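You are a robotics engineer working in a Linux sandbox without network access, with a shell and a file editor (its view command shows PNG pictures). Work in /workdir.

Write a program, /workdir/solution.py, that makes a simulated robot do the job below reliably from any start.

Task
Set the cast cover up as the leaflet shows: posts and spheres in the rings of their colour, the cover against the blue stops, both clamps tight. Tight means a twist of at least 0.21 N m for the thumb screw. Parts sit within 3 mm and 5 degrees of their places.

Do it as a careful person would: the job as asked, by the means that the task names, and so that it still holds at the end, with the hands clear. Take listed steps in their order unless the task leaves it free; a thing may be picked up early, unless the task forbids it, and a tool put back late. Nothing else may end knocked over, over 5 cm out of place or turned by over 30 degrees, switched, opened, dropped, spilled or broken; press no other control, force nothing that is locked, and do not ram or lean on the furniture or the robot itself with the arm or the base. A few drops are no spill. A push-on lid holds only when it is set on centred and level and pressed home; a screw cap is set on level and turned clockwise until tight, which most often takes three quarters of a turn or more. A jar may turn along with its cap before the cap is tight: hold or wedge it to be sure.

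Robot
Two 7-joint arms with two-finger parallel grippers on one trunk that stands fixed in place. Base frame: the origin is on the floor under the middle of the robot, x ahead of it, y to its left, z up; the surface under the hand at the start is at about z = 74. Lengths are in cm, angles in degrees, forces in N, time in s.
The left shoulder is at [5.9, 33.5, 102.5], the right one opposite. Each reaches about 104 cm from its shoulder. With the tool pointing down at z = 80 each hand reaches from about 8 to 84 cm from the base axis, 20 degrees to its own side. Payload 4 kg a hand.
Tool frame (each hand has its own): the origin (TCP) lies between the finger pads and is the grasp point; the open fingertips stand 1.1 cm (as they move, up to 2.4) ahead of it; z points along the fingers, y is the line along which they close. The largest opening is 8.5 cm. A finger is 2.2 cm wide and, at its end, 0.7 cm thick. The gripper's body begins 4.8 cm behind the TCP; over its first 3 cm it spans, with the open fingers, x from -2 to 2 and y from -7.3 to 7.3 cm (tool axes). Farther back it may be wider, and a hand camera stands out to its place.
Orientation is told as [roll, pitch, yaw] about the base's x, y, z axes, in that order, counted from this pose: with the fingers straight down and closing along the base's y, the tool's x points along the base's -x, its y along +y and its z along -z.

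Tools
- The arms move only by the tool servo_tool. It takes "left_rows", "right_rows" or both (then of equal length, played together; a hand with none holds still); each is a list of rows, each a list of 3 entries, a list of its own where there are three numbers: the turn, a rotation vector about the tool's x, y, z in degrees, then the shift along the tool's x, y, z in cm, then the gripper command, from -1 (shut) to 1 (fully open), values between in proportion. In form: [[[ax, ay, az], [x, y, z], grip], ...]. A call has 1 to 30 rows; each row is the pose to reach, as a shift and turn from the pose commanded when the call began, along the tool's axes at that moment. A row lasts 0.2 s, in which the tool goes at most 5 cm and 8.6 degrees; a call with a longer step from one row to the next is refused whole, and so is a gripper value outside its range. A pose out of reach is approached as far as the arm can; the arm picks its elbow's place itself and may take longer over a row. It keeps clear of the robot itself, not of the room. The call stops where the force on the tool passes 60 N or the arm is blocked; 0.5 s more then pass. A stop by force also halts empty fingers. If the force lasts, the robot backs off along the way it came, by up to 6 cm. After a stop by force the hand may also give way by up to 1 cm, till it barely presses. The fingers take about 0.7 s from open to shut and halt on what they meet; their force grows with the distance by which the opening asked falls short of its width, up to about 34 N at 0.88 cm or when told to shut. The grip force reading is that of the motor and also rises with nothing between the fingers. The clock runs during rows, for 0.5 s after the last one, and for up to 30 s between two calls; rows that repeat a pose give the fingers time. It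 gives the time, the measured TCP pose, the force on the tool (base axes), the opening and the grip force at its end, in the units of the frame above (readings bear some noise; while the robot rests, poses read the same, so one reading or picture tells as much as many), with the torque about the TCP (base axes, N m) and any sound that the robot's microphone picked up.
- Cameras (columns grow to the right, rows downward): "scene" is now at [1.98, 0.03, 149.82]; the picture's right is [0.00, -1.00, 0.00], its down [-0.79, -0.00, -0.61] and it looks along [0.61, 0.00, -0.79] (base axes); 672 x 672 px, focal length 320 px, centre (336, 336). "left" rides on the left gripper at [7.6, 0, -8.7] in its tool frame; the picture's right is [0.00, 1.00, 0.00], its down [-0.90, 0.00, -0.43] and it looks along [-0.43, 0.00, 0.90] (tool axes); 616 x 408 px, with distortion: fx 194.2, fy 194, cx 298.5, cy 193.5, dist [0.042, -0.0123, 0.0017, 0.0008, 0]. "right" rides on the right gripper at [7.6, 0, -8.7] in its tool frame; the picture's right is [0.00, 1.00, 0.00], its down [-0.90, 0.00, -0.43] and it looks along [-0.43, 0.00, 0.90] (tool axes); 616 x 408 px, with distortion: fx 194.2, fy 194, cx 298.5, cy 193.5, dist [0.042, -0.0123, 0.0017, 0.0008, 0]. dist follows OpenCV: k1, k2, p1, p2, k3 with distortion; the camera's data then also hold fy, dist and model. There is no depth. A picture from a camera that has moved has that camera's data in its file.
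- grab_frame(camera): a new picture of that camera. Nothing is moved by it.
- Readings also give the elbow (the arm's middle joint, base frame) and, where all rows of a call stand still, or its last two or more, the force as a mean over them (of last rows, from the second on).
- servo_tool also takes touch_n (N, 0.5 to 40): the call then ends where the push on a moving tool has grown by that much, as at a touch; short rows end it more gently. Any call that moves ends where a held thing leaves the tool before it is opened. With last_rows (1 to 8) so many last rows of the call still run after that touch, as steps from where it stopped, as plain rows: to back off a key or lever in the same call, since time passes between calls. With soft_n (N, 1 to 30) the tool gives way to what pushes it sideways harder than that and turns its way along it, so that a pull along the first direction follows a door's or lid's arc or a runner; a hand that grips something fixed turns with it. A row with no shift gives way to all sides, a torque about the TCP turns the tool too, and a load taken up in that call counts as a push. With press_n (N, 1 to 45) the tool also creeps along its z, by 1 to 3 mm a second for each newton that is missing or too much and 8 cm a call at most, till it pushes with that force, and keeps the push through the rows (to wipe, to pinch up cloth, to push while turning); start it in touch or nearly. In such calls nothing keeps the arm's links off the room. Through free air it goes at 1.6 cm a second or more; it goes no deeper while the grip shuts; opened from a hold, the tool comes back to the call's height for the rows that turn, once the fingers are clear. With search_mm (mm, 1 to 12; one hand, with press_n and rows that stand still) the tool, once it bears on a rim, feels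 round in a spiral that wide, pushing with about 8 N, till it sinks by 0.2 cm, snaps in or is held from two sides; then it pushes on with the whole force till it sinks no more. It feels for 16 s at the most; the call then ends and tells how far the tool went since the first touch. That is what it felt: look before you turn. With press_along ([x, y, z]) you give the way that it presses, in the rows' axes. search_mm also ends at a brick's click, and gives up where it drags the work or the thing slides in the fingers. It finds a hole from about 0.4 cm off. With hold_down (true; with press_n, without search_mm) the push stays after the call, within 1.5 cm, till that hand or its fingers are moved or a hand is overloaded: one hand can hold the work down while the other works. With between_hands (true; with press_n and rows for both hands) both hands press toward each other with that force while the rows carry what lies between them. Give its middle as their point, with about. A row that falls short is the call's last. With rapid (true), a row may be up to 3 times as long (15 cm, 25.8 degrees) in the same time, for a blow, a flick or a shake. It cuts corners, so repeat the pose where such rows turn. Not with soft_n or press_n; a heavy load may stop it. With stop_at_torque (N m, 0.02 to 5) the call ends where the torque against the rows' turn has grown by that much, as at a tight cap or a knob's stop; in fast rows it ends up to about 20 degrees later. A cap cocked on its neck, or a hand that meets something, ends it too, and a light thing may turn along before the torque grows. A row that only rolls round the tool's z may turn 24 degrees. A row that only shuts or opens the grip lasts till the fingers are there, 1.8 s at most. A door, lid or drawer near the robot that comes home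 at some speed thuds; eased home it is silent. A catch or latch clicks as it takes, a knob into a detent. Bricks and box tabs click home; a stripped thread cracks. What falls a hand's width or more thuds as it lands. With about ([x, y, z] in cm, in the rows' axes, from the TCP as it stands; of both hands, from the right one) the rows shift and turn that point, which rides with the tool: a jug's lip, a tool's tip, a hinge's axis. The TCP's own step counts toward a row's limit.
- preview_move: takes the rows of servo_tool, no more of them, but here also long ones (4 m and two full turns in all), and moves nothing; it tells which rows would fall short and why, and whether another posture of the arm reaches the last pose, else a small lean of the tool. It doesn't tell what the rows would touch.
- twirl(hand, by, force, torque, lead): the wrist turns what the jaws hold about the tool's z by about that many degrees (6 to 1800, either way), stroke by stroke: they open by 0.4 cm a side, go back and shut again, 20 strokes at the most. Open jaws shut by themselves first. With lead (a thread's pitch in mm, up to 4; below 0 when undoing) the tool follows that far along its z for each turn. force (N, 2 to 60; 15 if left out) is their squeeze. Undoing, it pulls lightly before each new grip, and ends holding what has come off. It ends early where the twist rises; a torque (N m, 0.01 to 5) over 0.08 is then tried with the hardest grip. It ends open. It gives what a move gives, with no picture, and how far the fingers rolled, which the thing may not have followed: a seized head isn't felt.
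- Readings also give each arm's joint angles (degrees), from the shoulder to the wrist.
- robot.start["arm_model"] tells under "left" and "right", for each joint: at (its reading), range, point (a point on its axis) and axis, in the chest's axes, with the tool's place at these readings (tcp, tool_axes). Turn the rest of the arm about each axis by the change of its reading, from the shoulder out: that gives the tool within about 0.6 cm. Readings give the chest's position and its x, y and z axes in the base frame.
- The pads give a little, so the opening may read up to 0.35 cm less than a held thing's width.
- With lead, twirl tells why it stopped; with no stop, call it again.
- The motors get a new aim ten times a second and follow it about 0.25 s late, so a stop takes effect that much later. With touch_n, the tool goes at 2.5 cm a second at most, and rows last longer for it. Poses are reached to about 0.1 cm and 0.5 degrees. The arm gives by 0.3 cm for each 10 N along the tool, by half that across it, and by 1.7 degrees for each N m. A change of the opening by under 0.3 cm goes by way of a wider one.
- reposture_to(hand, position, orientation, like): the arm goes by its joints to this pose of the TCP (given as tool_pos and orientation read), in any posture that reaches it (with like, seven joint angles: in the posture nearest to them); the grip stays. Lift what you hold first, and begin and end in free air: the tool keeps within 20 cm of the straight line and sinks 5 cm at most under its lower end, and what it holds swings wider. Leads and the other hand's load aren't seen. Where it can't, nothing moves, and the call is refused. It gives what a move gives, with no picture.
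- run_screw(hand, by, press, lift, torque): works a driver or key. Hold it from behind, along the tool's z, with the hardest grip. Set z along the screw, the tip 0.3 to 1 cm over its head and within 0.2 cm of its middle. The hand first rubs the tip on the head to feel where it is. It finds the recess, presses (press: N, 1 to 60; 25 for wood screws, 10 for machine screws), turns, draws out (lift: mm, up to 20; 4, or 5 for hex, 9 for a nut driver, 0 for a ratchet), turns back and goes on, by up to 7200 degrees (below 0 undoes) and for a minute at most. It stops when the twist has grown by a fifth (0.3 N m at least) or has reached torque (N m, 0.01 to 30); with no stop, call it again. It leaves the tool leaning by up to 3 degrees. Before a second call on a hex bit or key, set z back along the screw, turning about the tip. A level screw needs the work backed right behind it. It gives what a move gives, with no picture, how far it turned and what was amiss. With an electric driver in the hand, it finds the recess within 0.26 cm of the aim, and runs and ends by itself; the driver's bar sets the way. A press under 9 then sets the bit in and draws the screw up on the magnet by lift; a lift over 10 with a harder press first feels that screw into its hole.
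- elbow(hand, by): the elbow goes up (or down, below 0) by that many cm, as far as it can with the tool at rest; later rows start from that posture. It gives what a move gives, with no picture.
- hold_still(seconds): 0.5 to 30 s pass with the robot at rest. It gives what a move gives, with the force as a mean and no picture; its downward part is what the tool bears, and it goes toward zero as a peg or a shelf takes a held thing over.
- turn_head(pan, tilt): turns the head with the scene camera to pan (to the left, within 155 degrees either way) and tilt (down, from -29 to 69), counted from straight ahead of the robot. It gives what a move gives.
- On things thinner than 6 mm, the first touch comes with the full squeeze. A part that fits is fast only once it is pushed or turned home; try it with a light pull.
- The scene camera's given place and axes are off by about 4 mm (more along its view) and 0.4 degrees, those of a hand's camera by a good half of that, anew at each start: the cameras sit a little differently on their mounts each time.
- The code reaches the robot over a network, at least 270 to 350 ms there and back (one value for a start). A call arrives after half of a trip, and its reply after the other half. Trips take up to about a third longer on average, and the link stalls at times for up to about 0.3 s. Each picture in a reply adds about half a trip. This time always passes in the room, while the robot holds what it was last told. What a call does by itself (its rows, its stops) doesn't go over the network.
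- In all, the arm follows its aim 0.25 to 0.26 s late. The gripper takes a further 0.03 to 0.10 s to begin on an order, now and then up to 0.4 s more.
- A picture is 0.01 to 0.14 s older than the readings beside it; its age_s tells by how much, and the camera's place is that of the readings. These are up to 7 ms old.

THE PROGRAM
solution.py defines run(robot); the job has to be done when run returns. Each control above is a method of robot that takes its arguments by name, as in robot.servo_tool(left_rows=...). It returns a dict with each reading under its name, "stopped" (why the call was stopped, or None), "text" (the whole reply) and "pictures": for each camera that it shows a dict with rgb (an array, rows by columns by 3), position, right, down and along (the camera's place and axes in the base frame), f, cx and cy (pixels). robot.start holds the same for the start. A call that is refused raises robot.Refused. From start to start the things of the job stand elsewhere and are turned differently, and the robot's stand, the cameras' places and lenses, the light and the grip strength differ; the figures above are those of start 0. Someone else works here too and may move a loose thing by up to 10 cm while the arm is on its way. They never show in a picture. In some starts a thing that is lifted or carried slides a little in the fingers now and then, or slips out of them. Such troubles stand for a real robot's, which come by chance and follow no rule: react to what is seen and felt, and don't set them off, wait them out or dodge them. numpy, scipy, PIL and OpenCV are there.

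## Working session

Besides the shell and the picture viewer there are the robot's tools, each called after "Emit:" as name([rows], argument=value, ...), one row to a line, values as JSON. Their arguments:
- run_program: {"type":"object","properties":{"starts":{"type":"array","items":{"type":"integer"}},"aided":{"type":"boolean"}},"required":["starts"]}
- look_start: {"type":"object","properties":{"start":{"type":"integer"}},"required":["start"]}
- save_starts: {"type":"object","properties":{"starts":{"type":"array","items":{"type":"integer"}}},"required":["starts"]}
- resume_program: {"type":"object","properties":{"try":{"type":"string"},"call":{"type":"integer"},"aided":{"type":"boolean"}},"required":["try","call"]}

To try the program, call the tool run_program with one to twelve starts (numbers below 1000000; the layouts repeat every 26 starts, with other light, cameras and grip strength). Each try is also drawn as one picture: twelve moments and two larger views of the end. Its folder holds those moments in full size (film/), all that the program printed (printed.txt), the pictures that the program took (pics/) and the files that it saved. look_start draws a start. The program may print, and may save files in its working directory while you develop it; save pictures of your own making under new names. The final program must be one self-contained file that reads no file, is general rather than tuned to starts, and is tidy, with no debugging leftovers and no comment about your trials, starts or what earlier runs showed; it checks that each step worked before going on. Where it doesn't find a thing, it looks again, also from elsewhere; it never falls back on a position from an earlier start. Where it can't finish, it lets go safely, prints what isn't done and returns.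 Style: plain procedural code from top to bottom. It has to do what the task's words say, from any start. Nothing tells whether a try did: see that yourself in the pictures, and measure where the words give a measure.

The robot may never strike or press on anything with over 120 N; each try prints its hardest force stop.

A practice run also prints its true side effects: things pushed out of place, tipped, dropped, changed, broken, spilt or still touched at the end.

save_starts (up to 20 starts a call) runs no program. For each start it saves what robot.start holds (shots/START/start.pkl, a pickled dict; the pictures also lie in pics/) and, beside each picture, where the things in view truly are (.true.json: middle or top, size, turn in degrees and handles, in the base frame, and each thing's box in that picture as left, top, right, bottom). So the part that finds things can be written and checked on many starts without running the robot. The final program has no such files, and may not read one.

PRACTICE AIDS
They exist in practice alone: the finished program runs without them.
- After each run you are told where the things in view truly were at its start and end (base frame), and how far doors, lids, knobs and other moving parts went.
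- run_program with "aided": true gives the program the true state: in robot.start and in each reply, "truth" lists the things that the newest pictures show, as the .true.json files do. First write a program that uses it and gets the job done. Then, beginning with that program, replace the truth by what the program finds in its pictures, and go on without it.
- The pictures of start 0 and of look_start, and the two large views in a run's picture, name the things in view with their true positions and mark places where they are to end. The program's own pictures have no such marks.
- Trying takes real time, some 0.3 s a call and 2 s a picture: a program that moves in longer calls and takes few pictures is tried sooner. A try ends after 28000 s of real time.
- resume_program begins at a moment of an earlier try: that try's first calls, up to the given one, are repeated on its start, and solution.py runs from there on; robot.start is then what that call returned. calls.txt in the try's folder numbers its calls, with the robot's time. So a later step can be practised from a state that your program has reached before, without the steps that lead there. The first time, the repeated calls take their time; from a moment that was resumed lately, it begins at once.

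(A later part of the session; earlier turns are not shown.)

View /workdir/v/a.png

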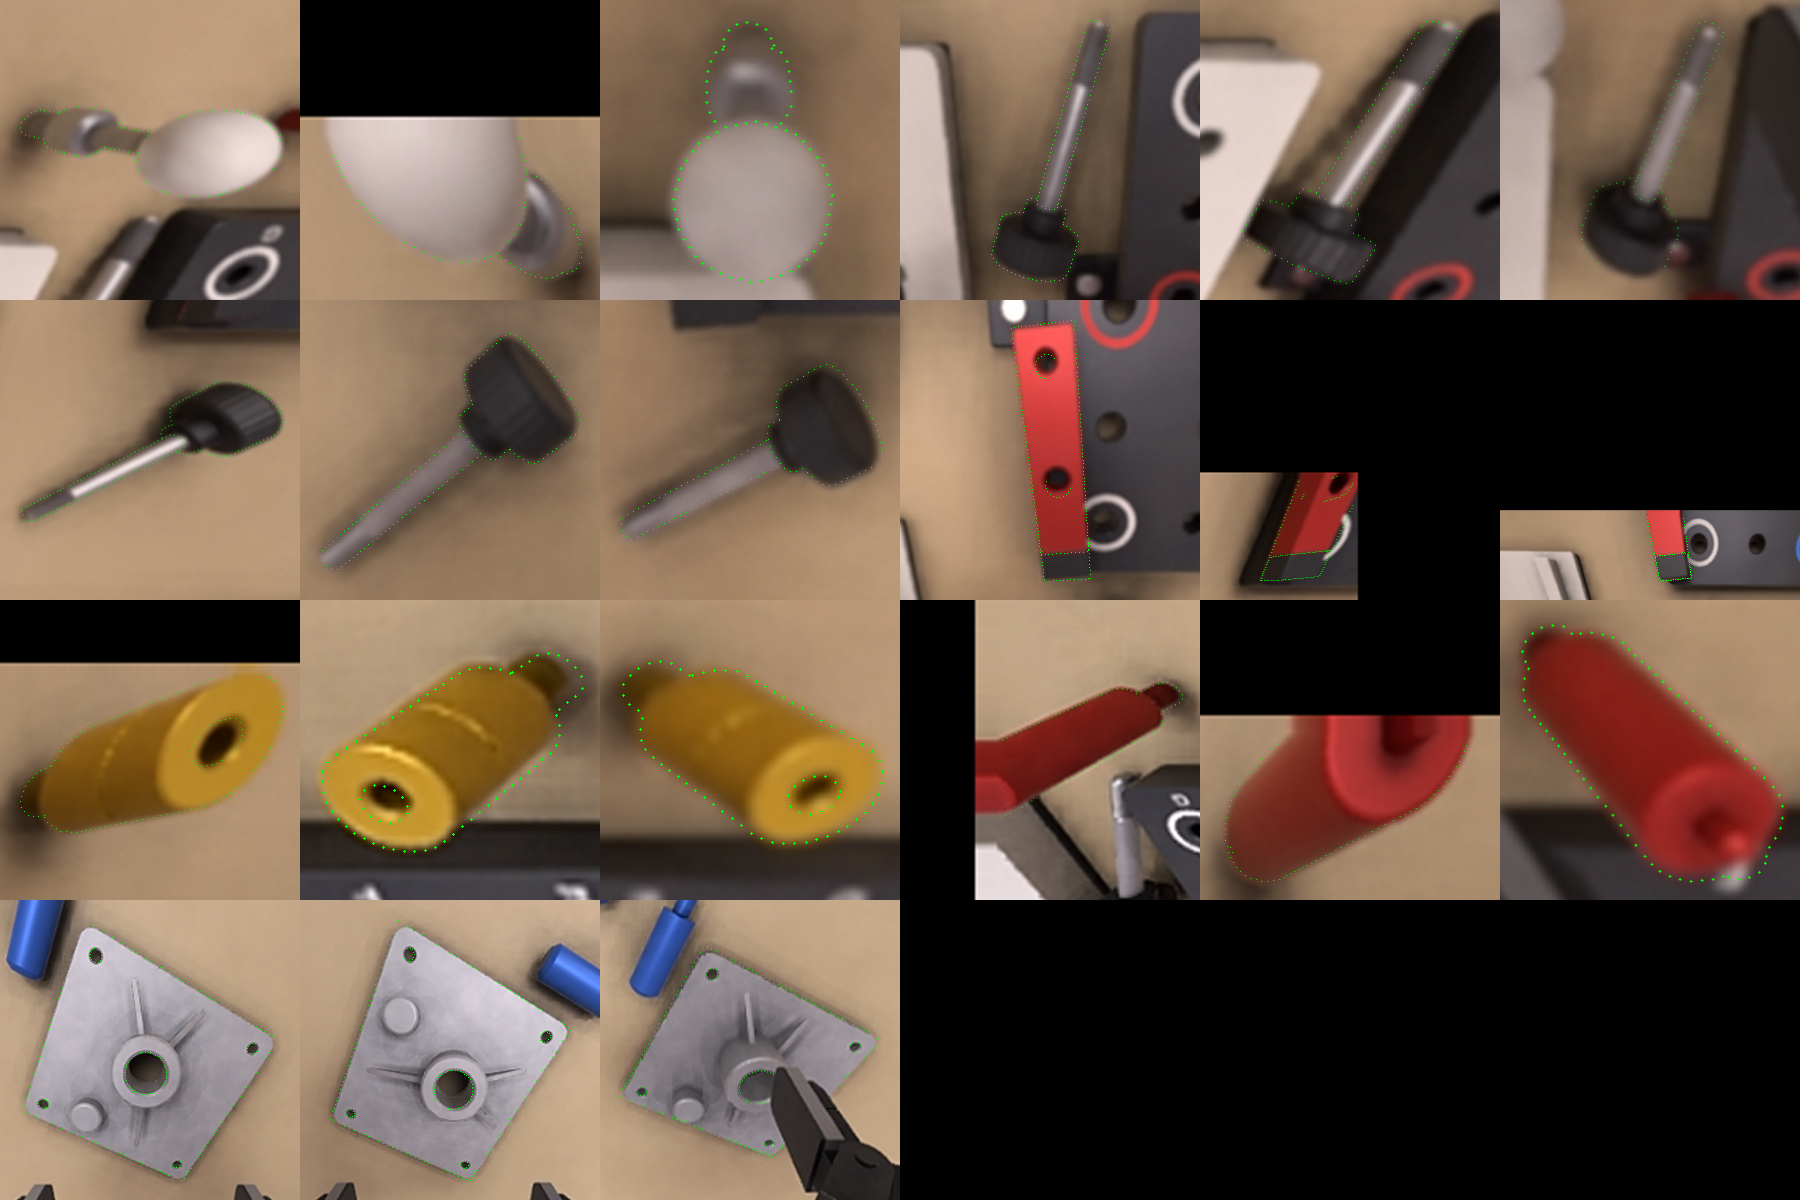

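```bash
cd /workdir; ls; wc -l src/*; cat src/a_base.py src/b_models.py
```

```text
PL.pkl
alls.pkl
cal.py
dev.py
dv.py
e2.py
ed.py
lib0.py
m1.py
m2.py
mont.py
old
pf.py
pics
runs
sheet.py
shots
solution.py
src
start0
t1.py
t2.py
t3.py
t4.py
t5.py
v
   65 src/a_base.py
  144 src/b_models.py
  109 src/c1_views.py
  203 src/c2_render.py
  188 src/c3_find.py
   83 src/d_motion.py
   31 src/x_survey.py
  823 total
"""Sets the cast cover up on the fixture plate, step by step as the leaflet shows.

Both hand cameras survey the table and are calibrated on the plate's rings. Every thing is a set
of convex pieces whose outline is fitted to the pictures. Grasps are searched against a height map
of those pieces, a held part is measured by both cameras, and each part is looked at once it is set.
Lengths are in cm and angles in degrees; a pose is a 4 x 4 matrix.
"""
import cv2
import numpy as np
from numpy.linalg import inv, norm
from scipy.ndimage import gaussian_filter
from scipy.optimize import least_squares
from scipy.spatial import ConvexHull
from scipy.spatial.transform import Rotation

HANDS = ('left', 'right')
SIDE = {'left': 1, 'right': -1}
OTHER = {'left': 'right', 'right': 'left'}
X, Y, Z = np.eye(3)
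PITCH = 4.0
PLATE_THICKNESS = 1.6
RINGS = {'white': [(2, 3), (2, -3), (-2, 3), (-2, -3)], 'blue': [(-1, 2), (2, 1), (2, -1)],
         'gold': [(-1, 1), (1, 1), (0, -1)], 'red': [(0, 3), (0, -3)]}
CAMERA_IN_TOOL = (7.6, 0, -8.7)
UPPER_ARM, FOREARM, WRIST = 42.1, 31.4, 31.0
FULL_OPENING = 8.5

S = {}  # what is known during a run: the robot, its last readings, the things and the pictures


# ---------------------------------------------------------------- poses

def unit(v):
    return v / (norm(v, axis=-1, keepdims=True) + 1e-12)


def shift(*p):
    pose = np.eye(4)
    pose[:3, 3] = np.ravel(p)
    return pose


def turn(rotation_vector):
    pose = np.eye(4)
    pose[:3, :3] = cv2.Rodrigues(np.radians(np.asarray(rotation_vector, float)))[0]
    return pose


def turn_of(pose):
    return Rotation.from_matrix(pose[..., :3, :3]).as_rotvec(degrees=True)


def swing(a, b):
    """The smallest rotation vector that takes the direction a to b."""
    axis = np.cross(a, b)
    return unit(axis if norm(axis) > 1e-9 else np.cross(a, X + 0.3 * Y)) * np.degrees(np.arctan2(norm(axis), a @ b))


def apply(pose, points):
    return np.asarray(points, float) @ pose[:3, :3].T + pose[:3, 3]


def pointing_down(yaw, lean=0):
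    """A tool orientation; a positive lean points the fingers toward the camera's side."""
    return turn(Z * yaw) @ turn(Y * (180 + lean))


# ---------------------------------------------------------------- the things, as convex pieces

# Log brightness against the table, red against blue, green against both: their means and spreads.
COLOURS = {
    'table': ((-0.03, 0.146, -0.012), (0.16, 0.012, 0.005)),
    'plate': ((-0.82, -0.042, 0.022), (0.2, 0.018, 0.008)),
    'white': ((0.24, 0.008, 0.003), (0.14, 0.014, 0.005)),
    'cast': ((-0.1, -0.02, 0.011), (0.16, 0.014, 0.006)),
    'steel': ((-0.05, -0.008, 0.012), (0.28, 0.025, 0.008)),
    'black': ((-1.2, -0.015, 0.015), (0.38, 0.03, 0.01)),
    'gold': ((-0.45, 0.56, -0.095), (0.3, 0.1, 0.025)),
    'blue': ((-0.62, -0.42, 0.095), (0.25, 0.09, 0.022)),
    'red': ((-0.7, 0.51, 0.32), (0.32, 0.08, 0.055)),
    'hole': ((-0.9, 0.02, 0.003), (0.45, 0.035, 0.01)),
    'void': ((-1.5, 0.3, 0.1), (0.45, 0.25, 0.15)),
    'shade': ((-0.45, 0.062, 0.0), (0.33, 0.03, 0.006)),
    'mirror': ((-0.55, 0.05, 0.003), (0.4, 0.06, 0.012)),
    'print': ((-0.3, 0.0, 0.01), (0.6, 0.1, 0.04)),
    'robot': ((0, 0, 0), (1, 1, 1)),
}
MATERIAL = {name: i for i, name in enumerate(COLOURS)}
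COLOUR_MEANS, COLOUR_SPREADS = np.array(list(COLOURS.values()), np.float32).transpose(1, 0, 2)
COLOUR_PEAKS = -np.log(COLOUR_SPREADS).sum(1)
SHINY = MATERIAL['steel'], MATERIAL['mirror']
TABLE_TINT = np.float32([1.12, 1.0, 0.82])


def piece(points, material):
    points = np.array(points, float)
    planes = np.unique(ConvexHull(points).equations.round(5), axis=0)
    return {'points': points, 'planes': planes, 'material': MATERIAL[material]}


def box(xs, ys, zs, material):
    return piece([(x, y, z) for x in xs for y in ys for z in zs], material)


def rod(radius, zs, material, x=0, y=0, chamfer=0.0):
    profile = [(radius, zs[0]), (radius, zs[1] - chamfer)] + [(radius - chamfer, zs[1])] * (chamfer > 0)
    return piece([(x + r * np.cos(a), y + r * np.sin(a), z) for a in np.radians(np.arange(0, 360, 18)) for r, z in profile], material)


def directions(count):
    """Unit vectors spread evenly over all directions."""
    z, angles = np.linspace(-1, 1, count), 2.39996 * np.arange(count)
    return np.c_[np.sqrt(1 - z * z) * np.cos(angles), np.sqrt(1 - z * z) * np.sin(angles), z]


def block(xs, ys, height):
    return [box(xs, ys, (0, height - 0.05), 'shade'), box(xs, ys, (height - 0.05, height), 'white')]


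def rack(half_depth, height, holes):
    return [*block((-half_depth, half_depth), (-7.8, 7.8), height),
            *[rod(0.55, (z - 0.1, z + 0.01), 'hole', x, y) for x, y, z in holes]]


HOLES = {
    'plate': [(i * PITCH, j * PITCH, 0) for i in range(-2, 3) for j in range(-3, 4)],
    'post rack': [(x, y, 2.0) for x in (-5.2, 0, 5.2) for y in (-5.2, 0, 5.2)],
    'sphere rack': [(x, y, 2.0) for x in (-2.6, 2.6) for y in (-5.2, 0, 5.2)],
    'strap rest': [(x, -6.0, 3.4) for x in (-2.8, 2.8)],
}
SCREW_REACH = 4.0  # from a strap's heel hole to its screw hole

# A round part has its axis along z and its origin at the shoulder on which it sits.
MODELS = {
    'standoff': [rod(1.0, (0, 2.5), 'gold', chamfer=0.1), rod(0.5, (-1.3, 0), 'gold'), rod(0.33, (2.4, 2.51), 'void')],
    'button': [rod(0.8, (0, 0.95), 'mirror'), rod(0.8, (0.95, 1.25), 'steel', chamfer=0.25), rod(0.3, (-0.85, 0), 'mirror')],
    'post': [rod(1.0, (0, 4.95), 'blue', chamfer=0.25), rod(0.5, (-1.3, 0), 'blue')],
    'pillar': [rod(1.0, (0, 4.4), 'red'), rod(0.5, (-1.3, 0), 'red'), rod(0.3, (4.4, 5.2), 'red')],
    'sphere': [piece(1.265 * directions(70) + 4.05 * Z, 'white'), rod(0.8, (0, 1.1), 'mirror', chamfer=0.15),
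               rod(0.35, (1.1, 2.9), 'mirror'), rod(0.5, (-1.3, 0), 'mirror')],
    'screw': [rod(1.5, (0.9, 2.3), 'black'), rod(0.75, (0, 0.9), 'black'), rod(0.39, (-6.4, 0), 'mirror')],
    'strap': [box((-1.2, 6.9), (-1, 1), (0, 1.2), 'red'), box((6.9, 8.2), (-1, 1), (0, 1.2), 'black'),
              rod(0.36, (-0.01, 1.21), 'void'), rod(0.48, (-0.01, 1.21), 'void', SCREW_REACH)],
    'cover': [box((-6.2, 6.2), (-6.8, 6.8), (0, 0.55), 'cast'), rod(2.0, (0.55, 3.5), 'cast', -0.8, -0.2),
              rod(1.15, (0.55, 1.7), 'cast', 4.1, -2.45), rod(1.2, (3.4, 3.51), 'hole', -0.8, -0.2),
              *[rod(0.33, (0.45, 0.56), 'hole', x, y) for x in (-5, 5) for y in (-5.6, 5.6)]],
    'post rack': rack(7.8, 2.0, HOLES['post rack']),
    'sphere rack': rack(5.5, 2.0, HOLES['sphere rack']),
    'strap rest': [*rack(5.5, 0.7, HOLES['strap rest']), *block((-5.5, 5.5), (-7.8, -4.2), 3.4),
                   *block((-5, 5), (-1.6, -0.6), 1.6), *block((-5, 5), (5.55, 6.55), 1.6)],
    'leaflet': [piece([(x + d, y, z) for x, z in ((0, 0), (11.2, 28)) for d in (0, 0.3) for y in (-21, 21)], 'white'),
                piece([(x + d, y, z) for x, z in ((0.3, 0.8), (11, 27.5)) for d in (-0.1, 0) for y in (-20.3, 20.3)], 'print'),
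                box((0, 16), (-21, 21), (0, 0.3), 'print')],
    'plate': [box((-10.4, 10.4), (-14.4, 14.4), (-PLATE_THICKNESS, 0), 'plate'),
              *[box((-1.1, 1.1), (s * 14.4, s * 16.6), (-1.6, -1.2), 'plate') for s in (-1, 1)],
              *[rod(0.5, (-1.2, -0.9), 'steel', 0, s * 15.5) for s in (-1, 1)],
              *[rod(1.4, (-0.1, 0.01), 'print', i * PITCH, j * PITCH) for holes in RINGS.values() for i, j in holes],
              *[rod(0.9, (-0.1, 0.01), 'print', 0, s * 2 * PITCH) for s in (-1, 1)],
              box((-10.1, -9), (-13, 13), (-0.1, 0.01), 'print'), box((-9, 9), (13.2, 14.1), (-0.1, 0.01), 'print')],
}
COUNTS = {'standoff': 3, 'button': 3, 'post': 3, 'cover': 1, 'pillar': 2, 'strap': 2, 'screw': 2, 'sphere': 4}
FIXTURES = ('leaflet', 'post rack', 'sphere rack', 'strap rest')


def fingertip(opening):
    """How far the fingertips stand ahead of the TCP."""
    return np.sqrt(5.7 ** 2 - (opening / 2 - 0.55) ** 2) - 3.3


def hand_pieces(opening):
    """The gripper and wrist in the tool frame: first the four pieces of the pads, then the rest."""
    w, t = opening / 2, fingertip(opening)
    links = [piece([(x, s * y, z) for x in (-1.95, 1.95)
                    for y, z in ((w + 0.3, t - 5), (w + 3.3, t - 5), (6.4 + w / 4, -6.5), (6.4 + w / 4, -9.5), (0, -9.5))], 'robot')
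             for s in (-1, 1)]
    return [*[box((-1.1, 1.1), (s * w, s * (w + 0.75)), (t - 3.8, t), 'robot') for s in (-1, 1)],
            *[box((-1.1, 1.1), (s * w, s * (w + 1.35)), (t - 3.8, t - 0.75), 'robot') for s in (-1, 1)],
            *[box((-1.4, 1.4), (s * w, s * (w + 3.3)), (t - 5.3, t - 3.8), 'robot') for s in (-1, 1)], *links,
            box((-2.2, 2.2), (-3.8, 3.8), (-10, -4.8), 'robot'), rod(3.9, (-14, -8.5), 'robot'), rod(4.7, (-36, -14), 'robot'),
            box((-5.5, 0), (-1.5, 1.5), (-11.8, -8.1), 'robot'), box((0, 8.3), (-4.5, 4.5), (-17, -14), 'robot'),
            box((3, 10), (-1.4, 1.4), (-11.3, -8.2), 'robot')]


def solids(kind):
    return [part for part in MODELS[kind] if part['material'] not in (MATERIAL['void'], MATERIAL['hole'])]


def corners(thing):
    return apply(thing['pose'], np.vstack([p['points'] for p in MODELS[thing['kind']]]))


def centre(thing):
    return corners(thing).mean(0)


def cast(part, pose, origin, rays, shine=False):
    """How far along each ray from the origin the convex piece is entered; infinite where it is missed.

    With shine, also tells which rays the piece mirrors upward.
    """
    normals = part['planes'][:, :3] @ pose[:3, :3].T
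    room = normals @ (pose[:3, 3] - origin) - part['planes'][:, 3]
    nearness = normals / room[:, None] @ rays.reshape(-1, 3).T
    enter, leave = nearness[room < 0].min(0, initial=1), nearness[room >= 0].max(0, initial=0)
    distance = np.where(enter > leave, 1 / np.maximum(enter, 1e-12), np.inf).reshape(rays.shape[:-1])
    if not shine:
        return distance
    faces = normals[np.where(room[:, None] < 0, nearness, np.inf).argmin(0)].reshape(rays.shape)
    return distance, rays[..., 2] > 2 * (rays * faces).sum(-1) * faces[..., 2] - 0.1
```

```bash
cd /workdir; cat src/c1_views.py src/c2_render.py
```

```text
# ---------------------------------------------------------------- pictures and calibration

def make_view(name, picture):
    """An undistorted picture with its camera, and the places of both hands at that moment."""
    lens = np.array([[picture['f'], 0, picture['cx']], [0, picture.get('fy', picture['f']), picture['cy']], [0, 0, 1.0]])
    rgb = np.asarray(picture['rgb'], np.float32)
    maps = cv2.initUndistortRectifyMap(lens, np.array(picture.get('dist', [0] * 5), float), None, lens, rgb.shape[1::-1], cv2.CV_32F)
    given = shift(picture['position'])
    axes = np.array([picture['right'], picture['down'], picture['along']], float).T
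    given[:3, :3] = Rotation.from_matrix(axes).as_matrix()
    rgb = cv2.remap(rgb, *maps, cv2.INTER_CUBIC, borderMode=cv2.BORDER_REPLICATE).clip(0, 255)
    return {'name': name, 'lens': lens, 'given': given, 'pose': given @ S['mounts'][name], 'rgb': rgb,
            'blind': cv2.remap(np.zeros(rgb.shape[:2], np.uint8), *maps, cv2.INTER_NEAREST, borderValue=1) > 0,
            'hands': [(tool(hand), S['now'][hand + '_width']) for hand in HANDS]}


def project(view, points):
    local = (points - view['pose'][:3, 3]) @ view['pose'][:3, :3]
    return local[..., :2] / np.maximum(local[..., 2:], 0.5) * np.diag(view['lens'])[:2] + view['lens'][:2, 2]


def sample(image, pixels, outside=0.0):
    """The image's values at these pixels, given as rows by columns by 2."""
    return cv2.remap(image, pixels.astype(np.float32), None, cv2.INTER_LINEAR, borderValue=(outside,) * 4)


def level_grid(xs, ys, z):
    return np.stack(np.meshgrid(xs, ys, [z], indexing='ij'), -1)[:, :, 0]


def ring_contrasts(image):
    red, green, blue = image.transpose(2, 0, 1)
    return {'white': image.min(2), 'blue': blue - red, 'gold': green - blue, 'red': red - green}


def ring_template(half, cell, width):
    return np.exp(-((np.hypot(*np.mgrid[-half:half + 1, -half:half + 1]) * cell - 1.18) / width) ** 2).astype(np.float32)


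def find_plate(views):
    """The plate's rough x, y, z and yaw, from the pattern of its coloured rings, or None."""
    cell, kernel = 0.3, np.ones((5, 5))
    grid = level_grid(np.arange(20, 90, cell), np.arange(-50, 50, cell), 75.6)
    template = ring_template(7, cell, 0.25)
    response = dict.fromkeys(RINGS, 0)
    for view in views:
        image = sample(view['rgb'], project(view, grid), 120)
        dark = np.clip((115 - cv2.morphologyEx(image.mean(2), cv2.MORPH_OPEN, kernel)) / 25, 0, 1)
        for colour, contrast in ring_contrasts(image).items():
            lines = np.clip(cv2.morphologyEx(contrast, cv2.MORPH_TOPHAT, kernel) / 50, 0, 1) * dark
            response[colour] += cv2.filter2D(lines, -1, template / template.sum())
    best, place = 3, None
    for yaw in range(-45, 46):
        total = 0
        for colour, holes in RINGS.items():
            for i, j in holes:
                dx, dy, _ = apply(turn(Z * yaw), [i, j, 0]) * PITCH / cell
                total += cv2.warpAffine(response[colour], np.float32([[1, 0, -dy], [0, 1, -dx]]), grid.shape[1::-1])
        if total.max() > best:
            best, place = total.max(), np.r_[grid[np.unravel_index(total.argmax(), total.shape)], yaw]
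    return place


def measure_rings(view, plate):
    """The rings that the view shows clearly: their places on the plate and in the picture."""
    cell, found = 0.05, []
    template = ring_template(32, cell, 0.2)
    patch = level_grid(np.arange(-45, 46) * cell, np.arange(-45, 46) * cell, 0)
    for colour, holes in RINGS.items():
        for i, j in holes:
            centre = apply(plate, [i * PITCH, j * PITCH, 0])
            pixels = project(view, centre + patch)
            if unit(view['pose'][:3, 3] - centre)[2] < 0.5 or pixels.min() < 0 or (pixels >= view['rgb'].shape[1::-1]).any():
                continue
            match = cv2.matchTemplate(ring_contrasts(sample(view['rgb'], pixels))[colour], template, cv2.TM_CCOEFF_NORMED)
            a, b = np.unravel_index(match.argmax(), match.shape)
            if match[a, b] > 0.85 and min(a, b) > 0 and max(a, b) < len(match) - 1:
                offset = np.array([a + peak(*match[a - 1:a + 2, b]), b + peak(*match[a, b - 1:b + 2])]) - 13
                found.append([i * PITCH, j * PITCH, 0, *project(view, centre + np.r_[offset * cell, 0])])
    return np.array(found).reshape(-1, 5)


def peak(before, top, after):
    return 0.5 * (before - after) / np.minimum(before - 2 * top + after, -1e-9)


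def calibrate(views, place):
    """Finds the plate and how the hand cameras sit on their mounts; returns the plate's pose, or None."""
    def set_poses(x):
        for hand, error in zip(HANDS, x[4:].reshape(2, 6)):
            S['mounts'][hand] = shift(error[:3]) @ turn(error[3:])
        for view in views:
            view['pose'] = view['given'] @ S['mounts'][view['name']]
        return shift(x[:3]) @ turn(Z * x[3])

    def residuals(x):
        plate = set_poses(x)
        errors = [(project(view, apply(plate, found[:, :3])) - found[:, 3:]).ravel() for view, found in zip(views, rings)]
        return np.r_[np.concatenate(errors) / 0.25, x[4:] / 0.3]

    x = np.r_[place, np.zeros(12)]
    for _ in range(3):
        plate = set_poses(x)
        rings = [measure_rings(view, plate) for view in views]
        x = least_squares(residuals, x, loss='soft_l1').x
    counts = [sum(len(found) for view, found in zip(views, rings) if view['name'] == hand) for hand in HANDS]
    return set_poses(x) if min(counts) >= 12 else None


# ---------------------------------------------------------------- comparing things with pictures

def rays_through(view, pixels):
    flat = (pixels - view['lens'][:2, 2]) / np.diag(view['lens'])[:2]
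    return np.concatenate([flat, np.ones_like(flat[..., :1])], -1) @ view['pose'][:3, :3].T


def window_rays(view, window):
    right, down, ahead = (view['pose'][:3, :3] @ inv(view['lens'])).T
    return np.arange(window[0].start, window[0].stop)[:, None, None] * down + (np.arange(window[1].start, window[1].stop)[:, None] * right + ahead)


def draw(view, pieces, pose):
    """For each piece in view: its window in the picture, its depth there and its material."""
    layers = []
    for part in pieces:
        points = apply(pose, part['points'])
        if ((points - view['pose'][:3, 3]) @ view['pose'][:3, 2]).max() < 3:
            continue
        pixels = project(view, points)
        low = np.maximum(np.floor(pixels.min(0)), 0).astype(int)
        high = np.minimum(np.ceil(pixels.max(0)) + 1, view['rgb'].shape[1::-1]).astype(int)
        if (low < high).all():
            window = np.s_[low[1]:high[1], low[0]:high[0]]
            if part['material'] in SHINY:
                distance, upward = cast(part, pose, view['pose'][:3, 3], window_rays(view, window), shine=True)
                layers.append((window, distance, np.where(upward, *SHINY)))
            else:
                distance = cast(part, pose, view['pose'][:3, 3], window_rays(view, window))
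                layers.append((window, distance, np.broadcast_to(part['material'], distance.shape)))
    return layers


def paint(depth, materials, layers):
    for window, distance, material in layers:
        nearer = distance < depth[window]
        depth[window][nearer] = distance[nearer]
        materials[window][nearer] = material[nearer]


def prepare(view):
    """Adds the bare table and the hands as the view must show them, and its colours relative to the table's."""
    rays = window_rays(view, tuple(slice(0, n) for n in view['rgb'].shape[:2]))
    depth = ((S['table'] - view['pose'][2, 3]) / np.minimum(rays[..., 2], -1e-3)).astype(np.float32)
    ground = apply(inv(S['plate']), view['pose'][:3, 3] + rays * depth[..., None])[..., :2]
    on_table = ((ground > S['edges'][0]) & (ground < S['edges'][1])).all(-1)
    materials = np.where(on_table, MATERIAL['table'], MATERIAL['print']).astype(np.uint8)
    for hand, (pose, opening) in zip(HANDS, view['hands']):
        paint(depth, materials, draw(view, hand_pieces(opening)[:-3 if hand == view['name'] else None], pose))
    depth[view['blind']], materials[view['blind']] = 0, MATERIAL['robot']
    hands = cv2.dilate((materials == MATERIAL['robot']).astype(np.uint8), np.ones((5, 5))) > 0
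    depth[hands] = cv2.erode(depth, np.ones((5, 5)))[hands]
    materials[hands] = MATERIAL['robot']
    red, green, blue = view['rgb'].transpose(2, 0, 1)
    tan = (materials == MATERIAL['table']) & (green > 80) & (red > 1.17 * blue) & (red < 2.2 * blue)
    if tan.sum() > 2000:
        S['tan'][view['name']] = np.median(view['rgb'][tan], axis=0)
    view['light'] = view['rgb'] / S['tan'][view['name']] * TABLE_TINT
    red, green, blue = cv2.GaussianBlur(view['light'], None, 0.6).transpose(2, 0, 1) + np.float32(0.05)
    view['colour'] = np.dstack([np.log((red + green + blue) / 3.09), (red - blue) / (red + blue),
                                (red + blue - 2 * green) / (red + blue + 2 * green)])
    view['bare'], view['layers'], view['slope'] = (depth, materials), {}, np.float32(rays[..., 2])
    return view


def likelihood(colours, material):
    distance = sum(np.square((colours[..., i] - COLOUR_MEANS[:, i][material]) / COLOUR_SPREADS[:, i][material]) for i in range(3))
    return COLOUR_PEAKS[material] - 4 * np.log1p(distance / 5)


def likeness(colours, material):
    """As likelihood, but steel that mirrors the ground may be as dark as the plate."""
    plain, mirror = likelihood(colours, material), material == MATERIAL['mirror']
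    return np.where(mirror, np.maximum(plain, likelihood(colours, MATERIAL['black']) - 1), plain) if np.any(mirror) else plain


def backdrop(view, things):
    """What the view should show with these things in it: depth, materials, and where materials meet."""
    depth, materials = (image.copy() for image in view['bare'])
    for thing in things:
        key = thing['kind'], thing['pose'].tobytes()
        if key not in view['layers']:
            view['layers'][key] = draw(view, MODELS[thing['kind']], thing['pose'])
        paint(depth, materials, view['layers'][key])
    kernel = np.ones((3, 3))
    return {'view': view, 'depth': depth, 'materials': materials,
            'range': (cv2.erode(materials, kernel), cv2.dilate(materials, kernel))}


def evidence(back, where, material):
    """From -1 to 1: how much better the material explains these pixels than the backdrop does."""
    colours = back['view']['colour'][where]
    low, high = back['range'][0][where], back['range'][1][where]
    odds = likeness(colours, material) - np.maximum(likelihood(colours, low), likelihood(colours, high))
    odds = np.where(low == high, odds, np.minimum(odds, np.maximum(odds - 4, 0)))
    return np.where(high == MATERIAL['robot'], 0, np.tanh(odds / 3))


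def score(thing, backs):
    """The evidence for the thing summed over its silhouettes, and their area, both in square cm."""
    total = area = 0
    for back in backs:
        view = back['view']
        layers = draw(view, MODELS[thing['kind']], thing['pose'])
        for window, distance, material in layers:
            shown = (distance < back['depth'][window]) & (back['materials'][window] != MATERIAL['robot'])
            rows, columns = np.nonzero(shown)
            where, distance = (rows + window[0].start, columns + window[1].start), distance[shown]
            size = np.square(distance / view['lens'][0, 0]) * np.minimum(1, 30 / distance) ** 2
            for (down, across), other, _ in layers:
                inside = (where[0] >= down.start) & (where[0] < down.stop) & (where[1] >= across.start) & (where[1] < across.stop)
                size[inside] *= other[where[0][inside] - down.start, where[1][inside] - across.start] >= distance[inside]
            total += evidence(back, where, material[shown]) @ size
            area += size.sum()
    return total, area


def outline(thing, back):
    """Points on the thing's visible outline: in space, in the picture, their outward normals and materials."""
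    view, pose, pieces = back['view'], thing['pose'], MODELS[thing['kind']]
    found = []
    for i, part in enumerate(pieces):
        points = apply(pose, part['points'])
        hull = cv2.convexHull(project(view, points).astype(np.float32), returnPoints=False)[:, 0]
        loop = points[np.r_[hull, hull[0]]]
        sides = np.diff(project(view, loop), axis=0)
        lengths = np.r_[0, np.cumsum(norm(sides, axis=1) + 1e-6)]
        places = np.interp(np.arange(1, lengths[-1], max(2, lengths[-1] / 150)), lengths, np.arange(len(loop)))
        side = places.astype(int)
        spots = loop[side] + (loop[side + 1] - loop[side]) * (places - side)[:, None]
        if part['material'] != MATERIAL['print']:
            found.append(np.c_[spots, unit(sides[side])[:, ::-1] * (1, -1), np.full((len(side), 2), (part['material'], i))])
    found = np.vstack(found)
    pixels, depth = project(view, found[:, :3]), (found[:, :3] - view['pose'][:3, 3]) @ view['pose'][:3, 2]
    keep = (depth > 4) & ((pixels > 3) & (pixels < np.array(view['rgb'].shape[1::-1]) - 4)).all(1)
    found, pixels, depth = found[keep], pixels[keep], depth[keep]
    where = tuple(pixels.round().astype(int).T[::-1])
    keep = (back['depth'][where] > depth - 0.35) & (back['materials'][where] != MATERIAL['robot'])
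    rays = rays_through(view, pixels + 1.2 * found[:, 3:5])
    beyond = np.full(len(rays), -1)
    for i, part in enumerate(pieces):
        distance = np.where(found[:, 6] == i, np.inf, cast(part, pose, view['pose'][:3, 3], rays))
        keep &= (distance > depth - 0.35) & (np.isinf(distance) | (found[:, 5] != part['material']))
        beyond[np.isfinite(distance)] = part['material']
    return found[keep, :3], pixels[keep], found[keep, 3:5], found[keep, 5].astype(int), beyond[keep]


def find_edges(back, pixels, normals, materials, beyond, span):
    """Along each normal: how many pixels off the real edge lies, and how clear it is, from 0 to 1."""
    view = back['view']
    steps = np.arange(-span - 3, span + 4)
    lines = (pixels[:, None] + normals[:, None] * steps[:, None]).clip(0, np.array(view['rgb'].shape[1::-1]) - 1)
    light, colours = np.sqrt(sample(view['light'], lines)), sample(view['colour'], lines)
    behind = back['materials'][tuple(np.moveaxis(lines.round().astype(int), -1, 0)[::-1])]
    clear = (behind != MATERIAL['robot'])[:, 3:-3]
    behind = np.where(beyond[:, None] < 0, behind, beyond[:, None])
    rival = np.maximum(likelihood(colours, behind), likelihood(colours, MATERIAL['print']) - 1)
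    own = likeness(colours, materials[:, None])
    own = np.where(materials[:, None] == MATERIAL['mirror'], np.maximum(own, likelihood(colours, MATERIAL['steel'])), own)
    own = 0.5 + 0.5 * np.tanh((own - rival) / 3)
    change = light[:, 3:-1] - light[:, 1:-3]
    slope = np.sqrt(np.square(change.mean(-1)) + 8 * change.var(-1))
    top = (slope[:, 1:-1] >= slope[:, :-2]) & (slope[:, 1:-1] >= slope[:, 2:])
    inner, outer = np.maximum(own[:, 1:-5], own[:, 2:-4]), np.minimum(own[:, 5:-1], own[:, 6:])
    clarity = np.tanh(slope[:, 1:-1] / 0.08) * inner * (1 - 0.85 * outer) * top * clear
    rows, best = np.arange(len(lines)), (clarity / (1 + np.square(steps[3:-3] / span))).argmax(1)
    fine = peak(slope[rows, best], slope[rows, best + 1], slope[rows, best + 2]).clip(-0.5, 0.5)
    return steps[3:-3][best] + fine, clarity[rows, best]


def fit(thing, backs, freedom, spans=(6, 4, 3, 2, 2)):
    """Moves the thing until its outline lies on the pictures' edges.

    Each row of freedom is a shift and a turn about the thing's centre, of the size that may be expected.
    Returns the moved thing, with the share of its outline that the pictures bear out.
    """
    thing, total = dict(thing), np.zeros(len(freedom))
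    for span in spans:
        middle = centre(thing)
        normal_matrix, gradient, support, count = np.eye(len(freedom)), -total, 0, 0
        for back in backs:
            points, pixels, normals, materials, beyond = outline(thing, back)
            if len(points) < 4:
                continue
            offsets, clarity = find_edges(back, pixels, normals, materials, beyond, span)
            motion = freedom[:, None, :3] + np.cross(np.radians(freedom[:, None, 3:]), points - middle)
            slopes = ((project(back['view'], points + 1e-3 * motion) - pixels) * normals).sum(-1) * 1e3
            weights = clarity / (1 + np.square(offsets / (0.4 * span)))
            normal_matrix = normal_matrix + slopes * weights @ slopes.T
            gradient = gradient + slopes @ (weights * offsets)
            support, count = support + weights.sum(), count + len(points)
        step = np.linalg.solve(normal_matrix, gradient)
        total += step
        change = step @ freedom
        thing['pose'] = shift(middle + change[:3]) @ turn(change[3:]) @ shift(-middle) @ thing['pose']
        thing['support'], thing['outline'] = support / (count + 10), count
    return thing


FREE = np.diag([1, 1, 1, 20, 20, 20.0])
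FLAT = FREE[[0, 1, 5]]
```

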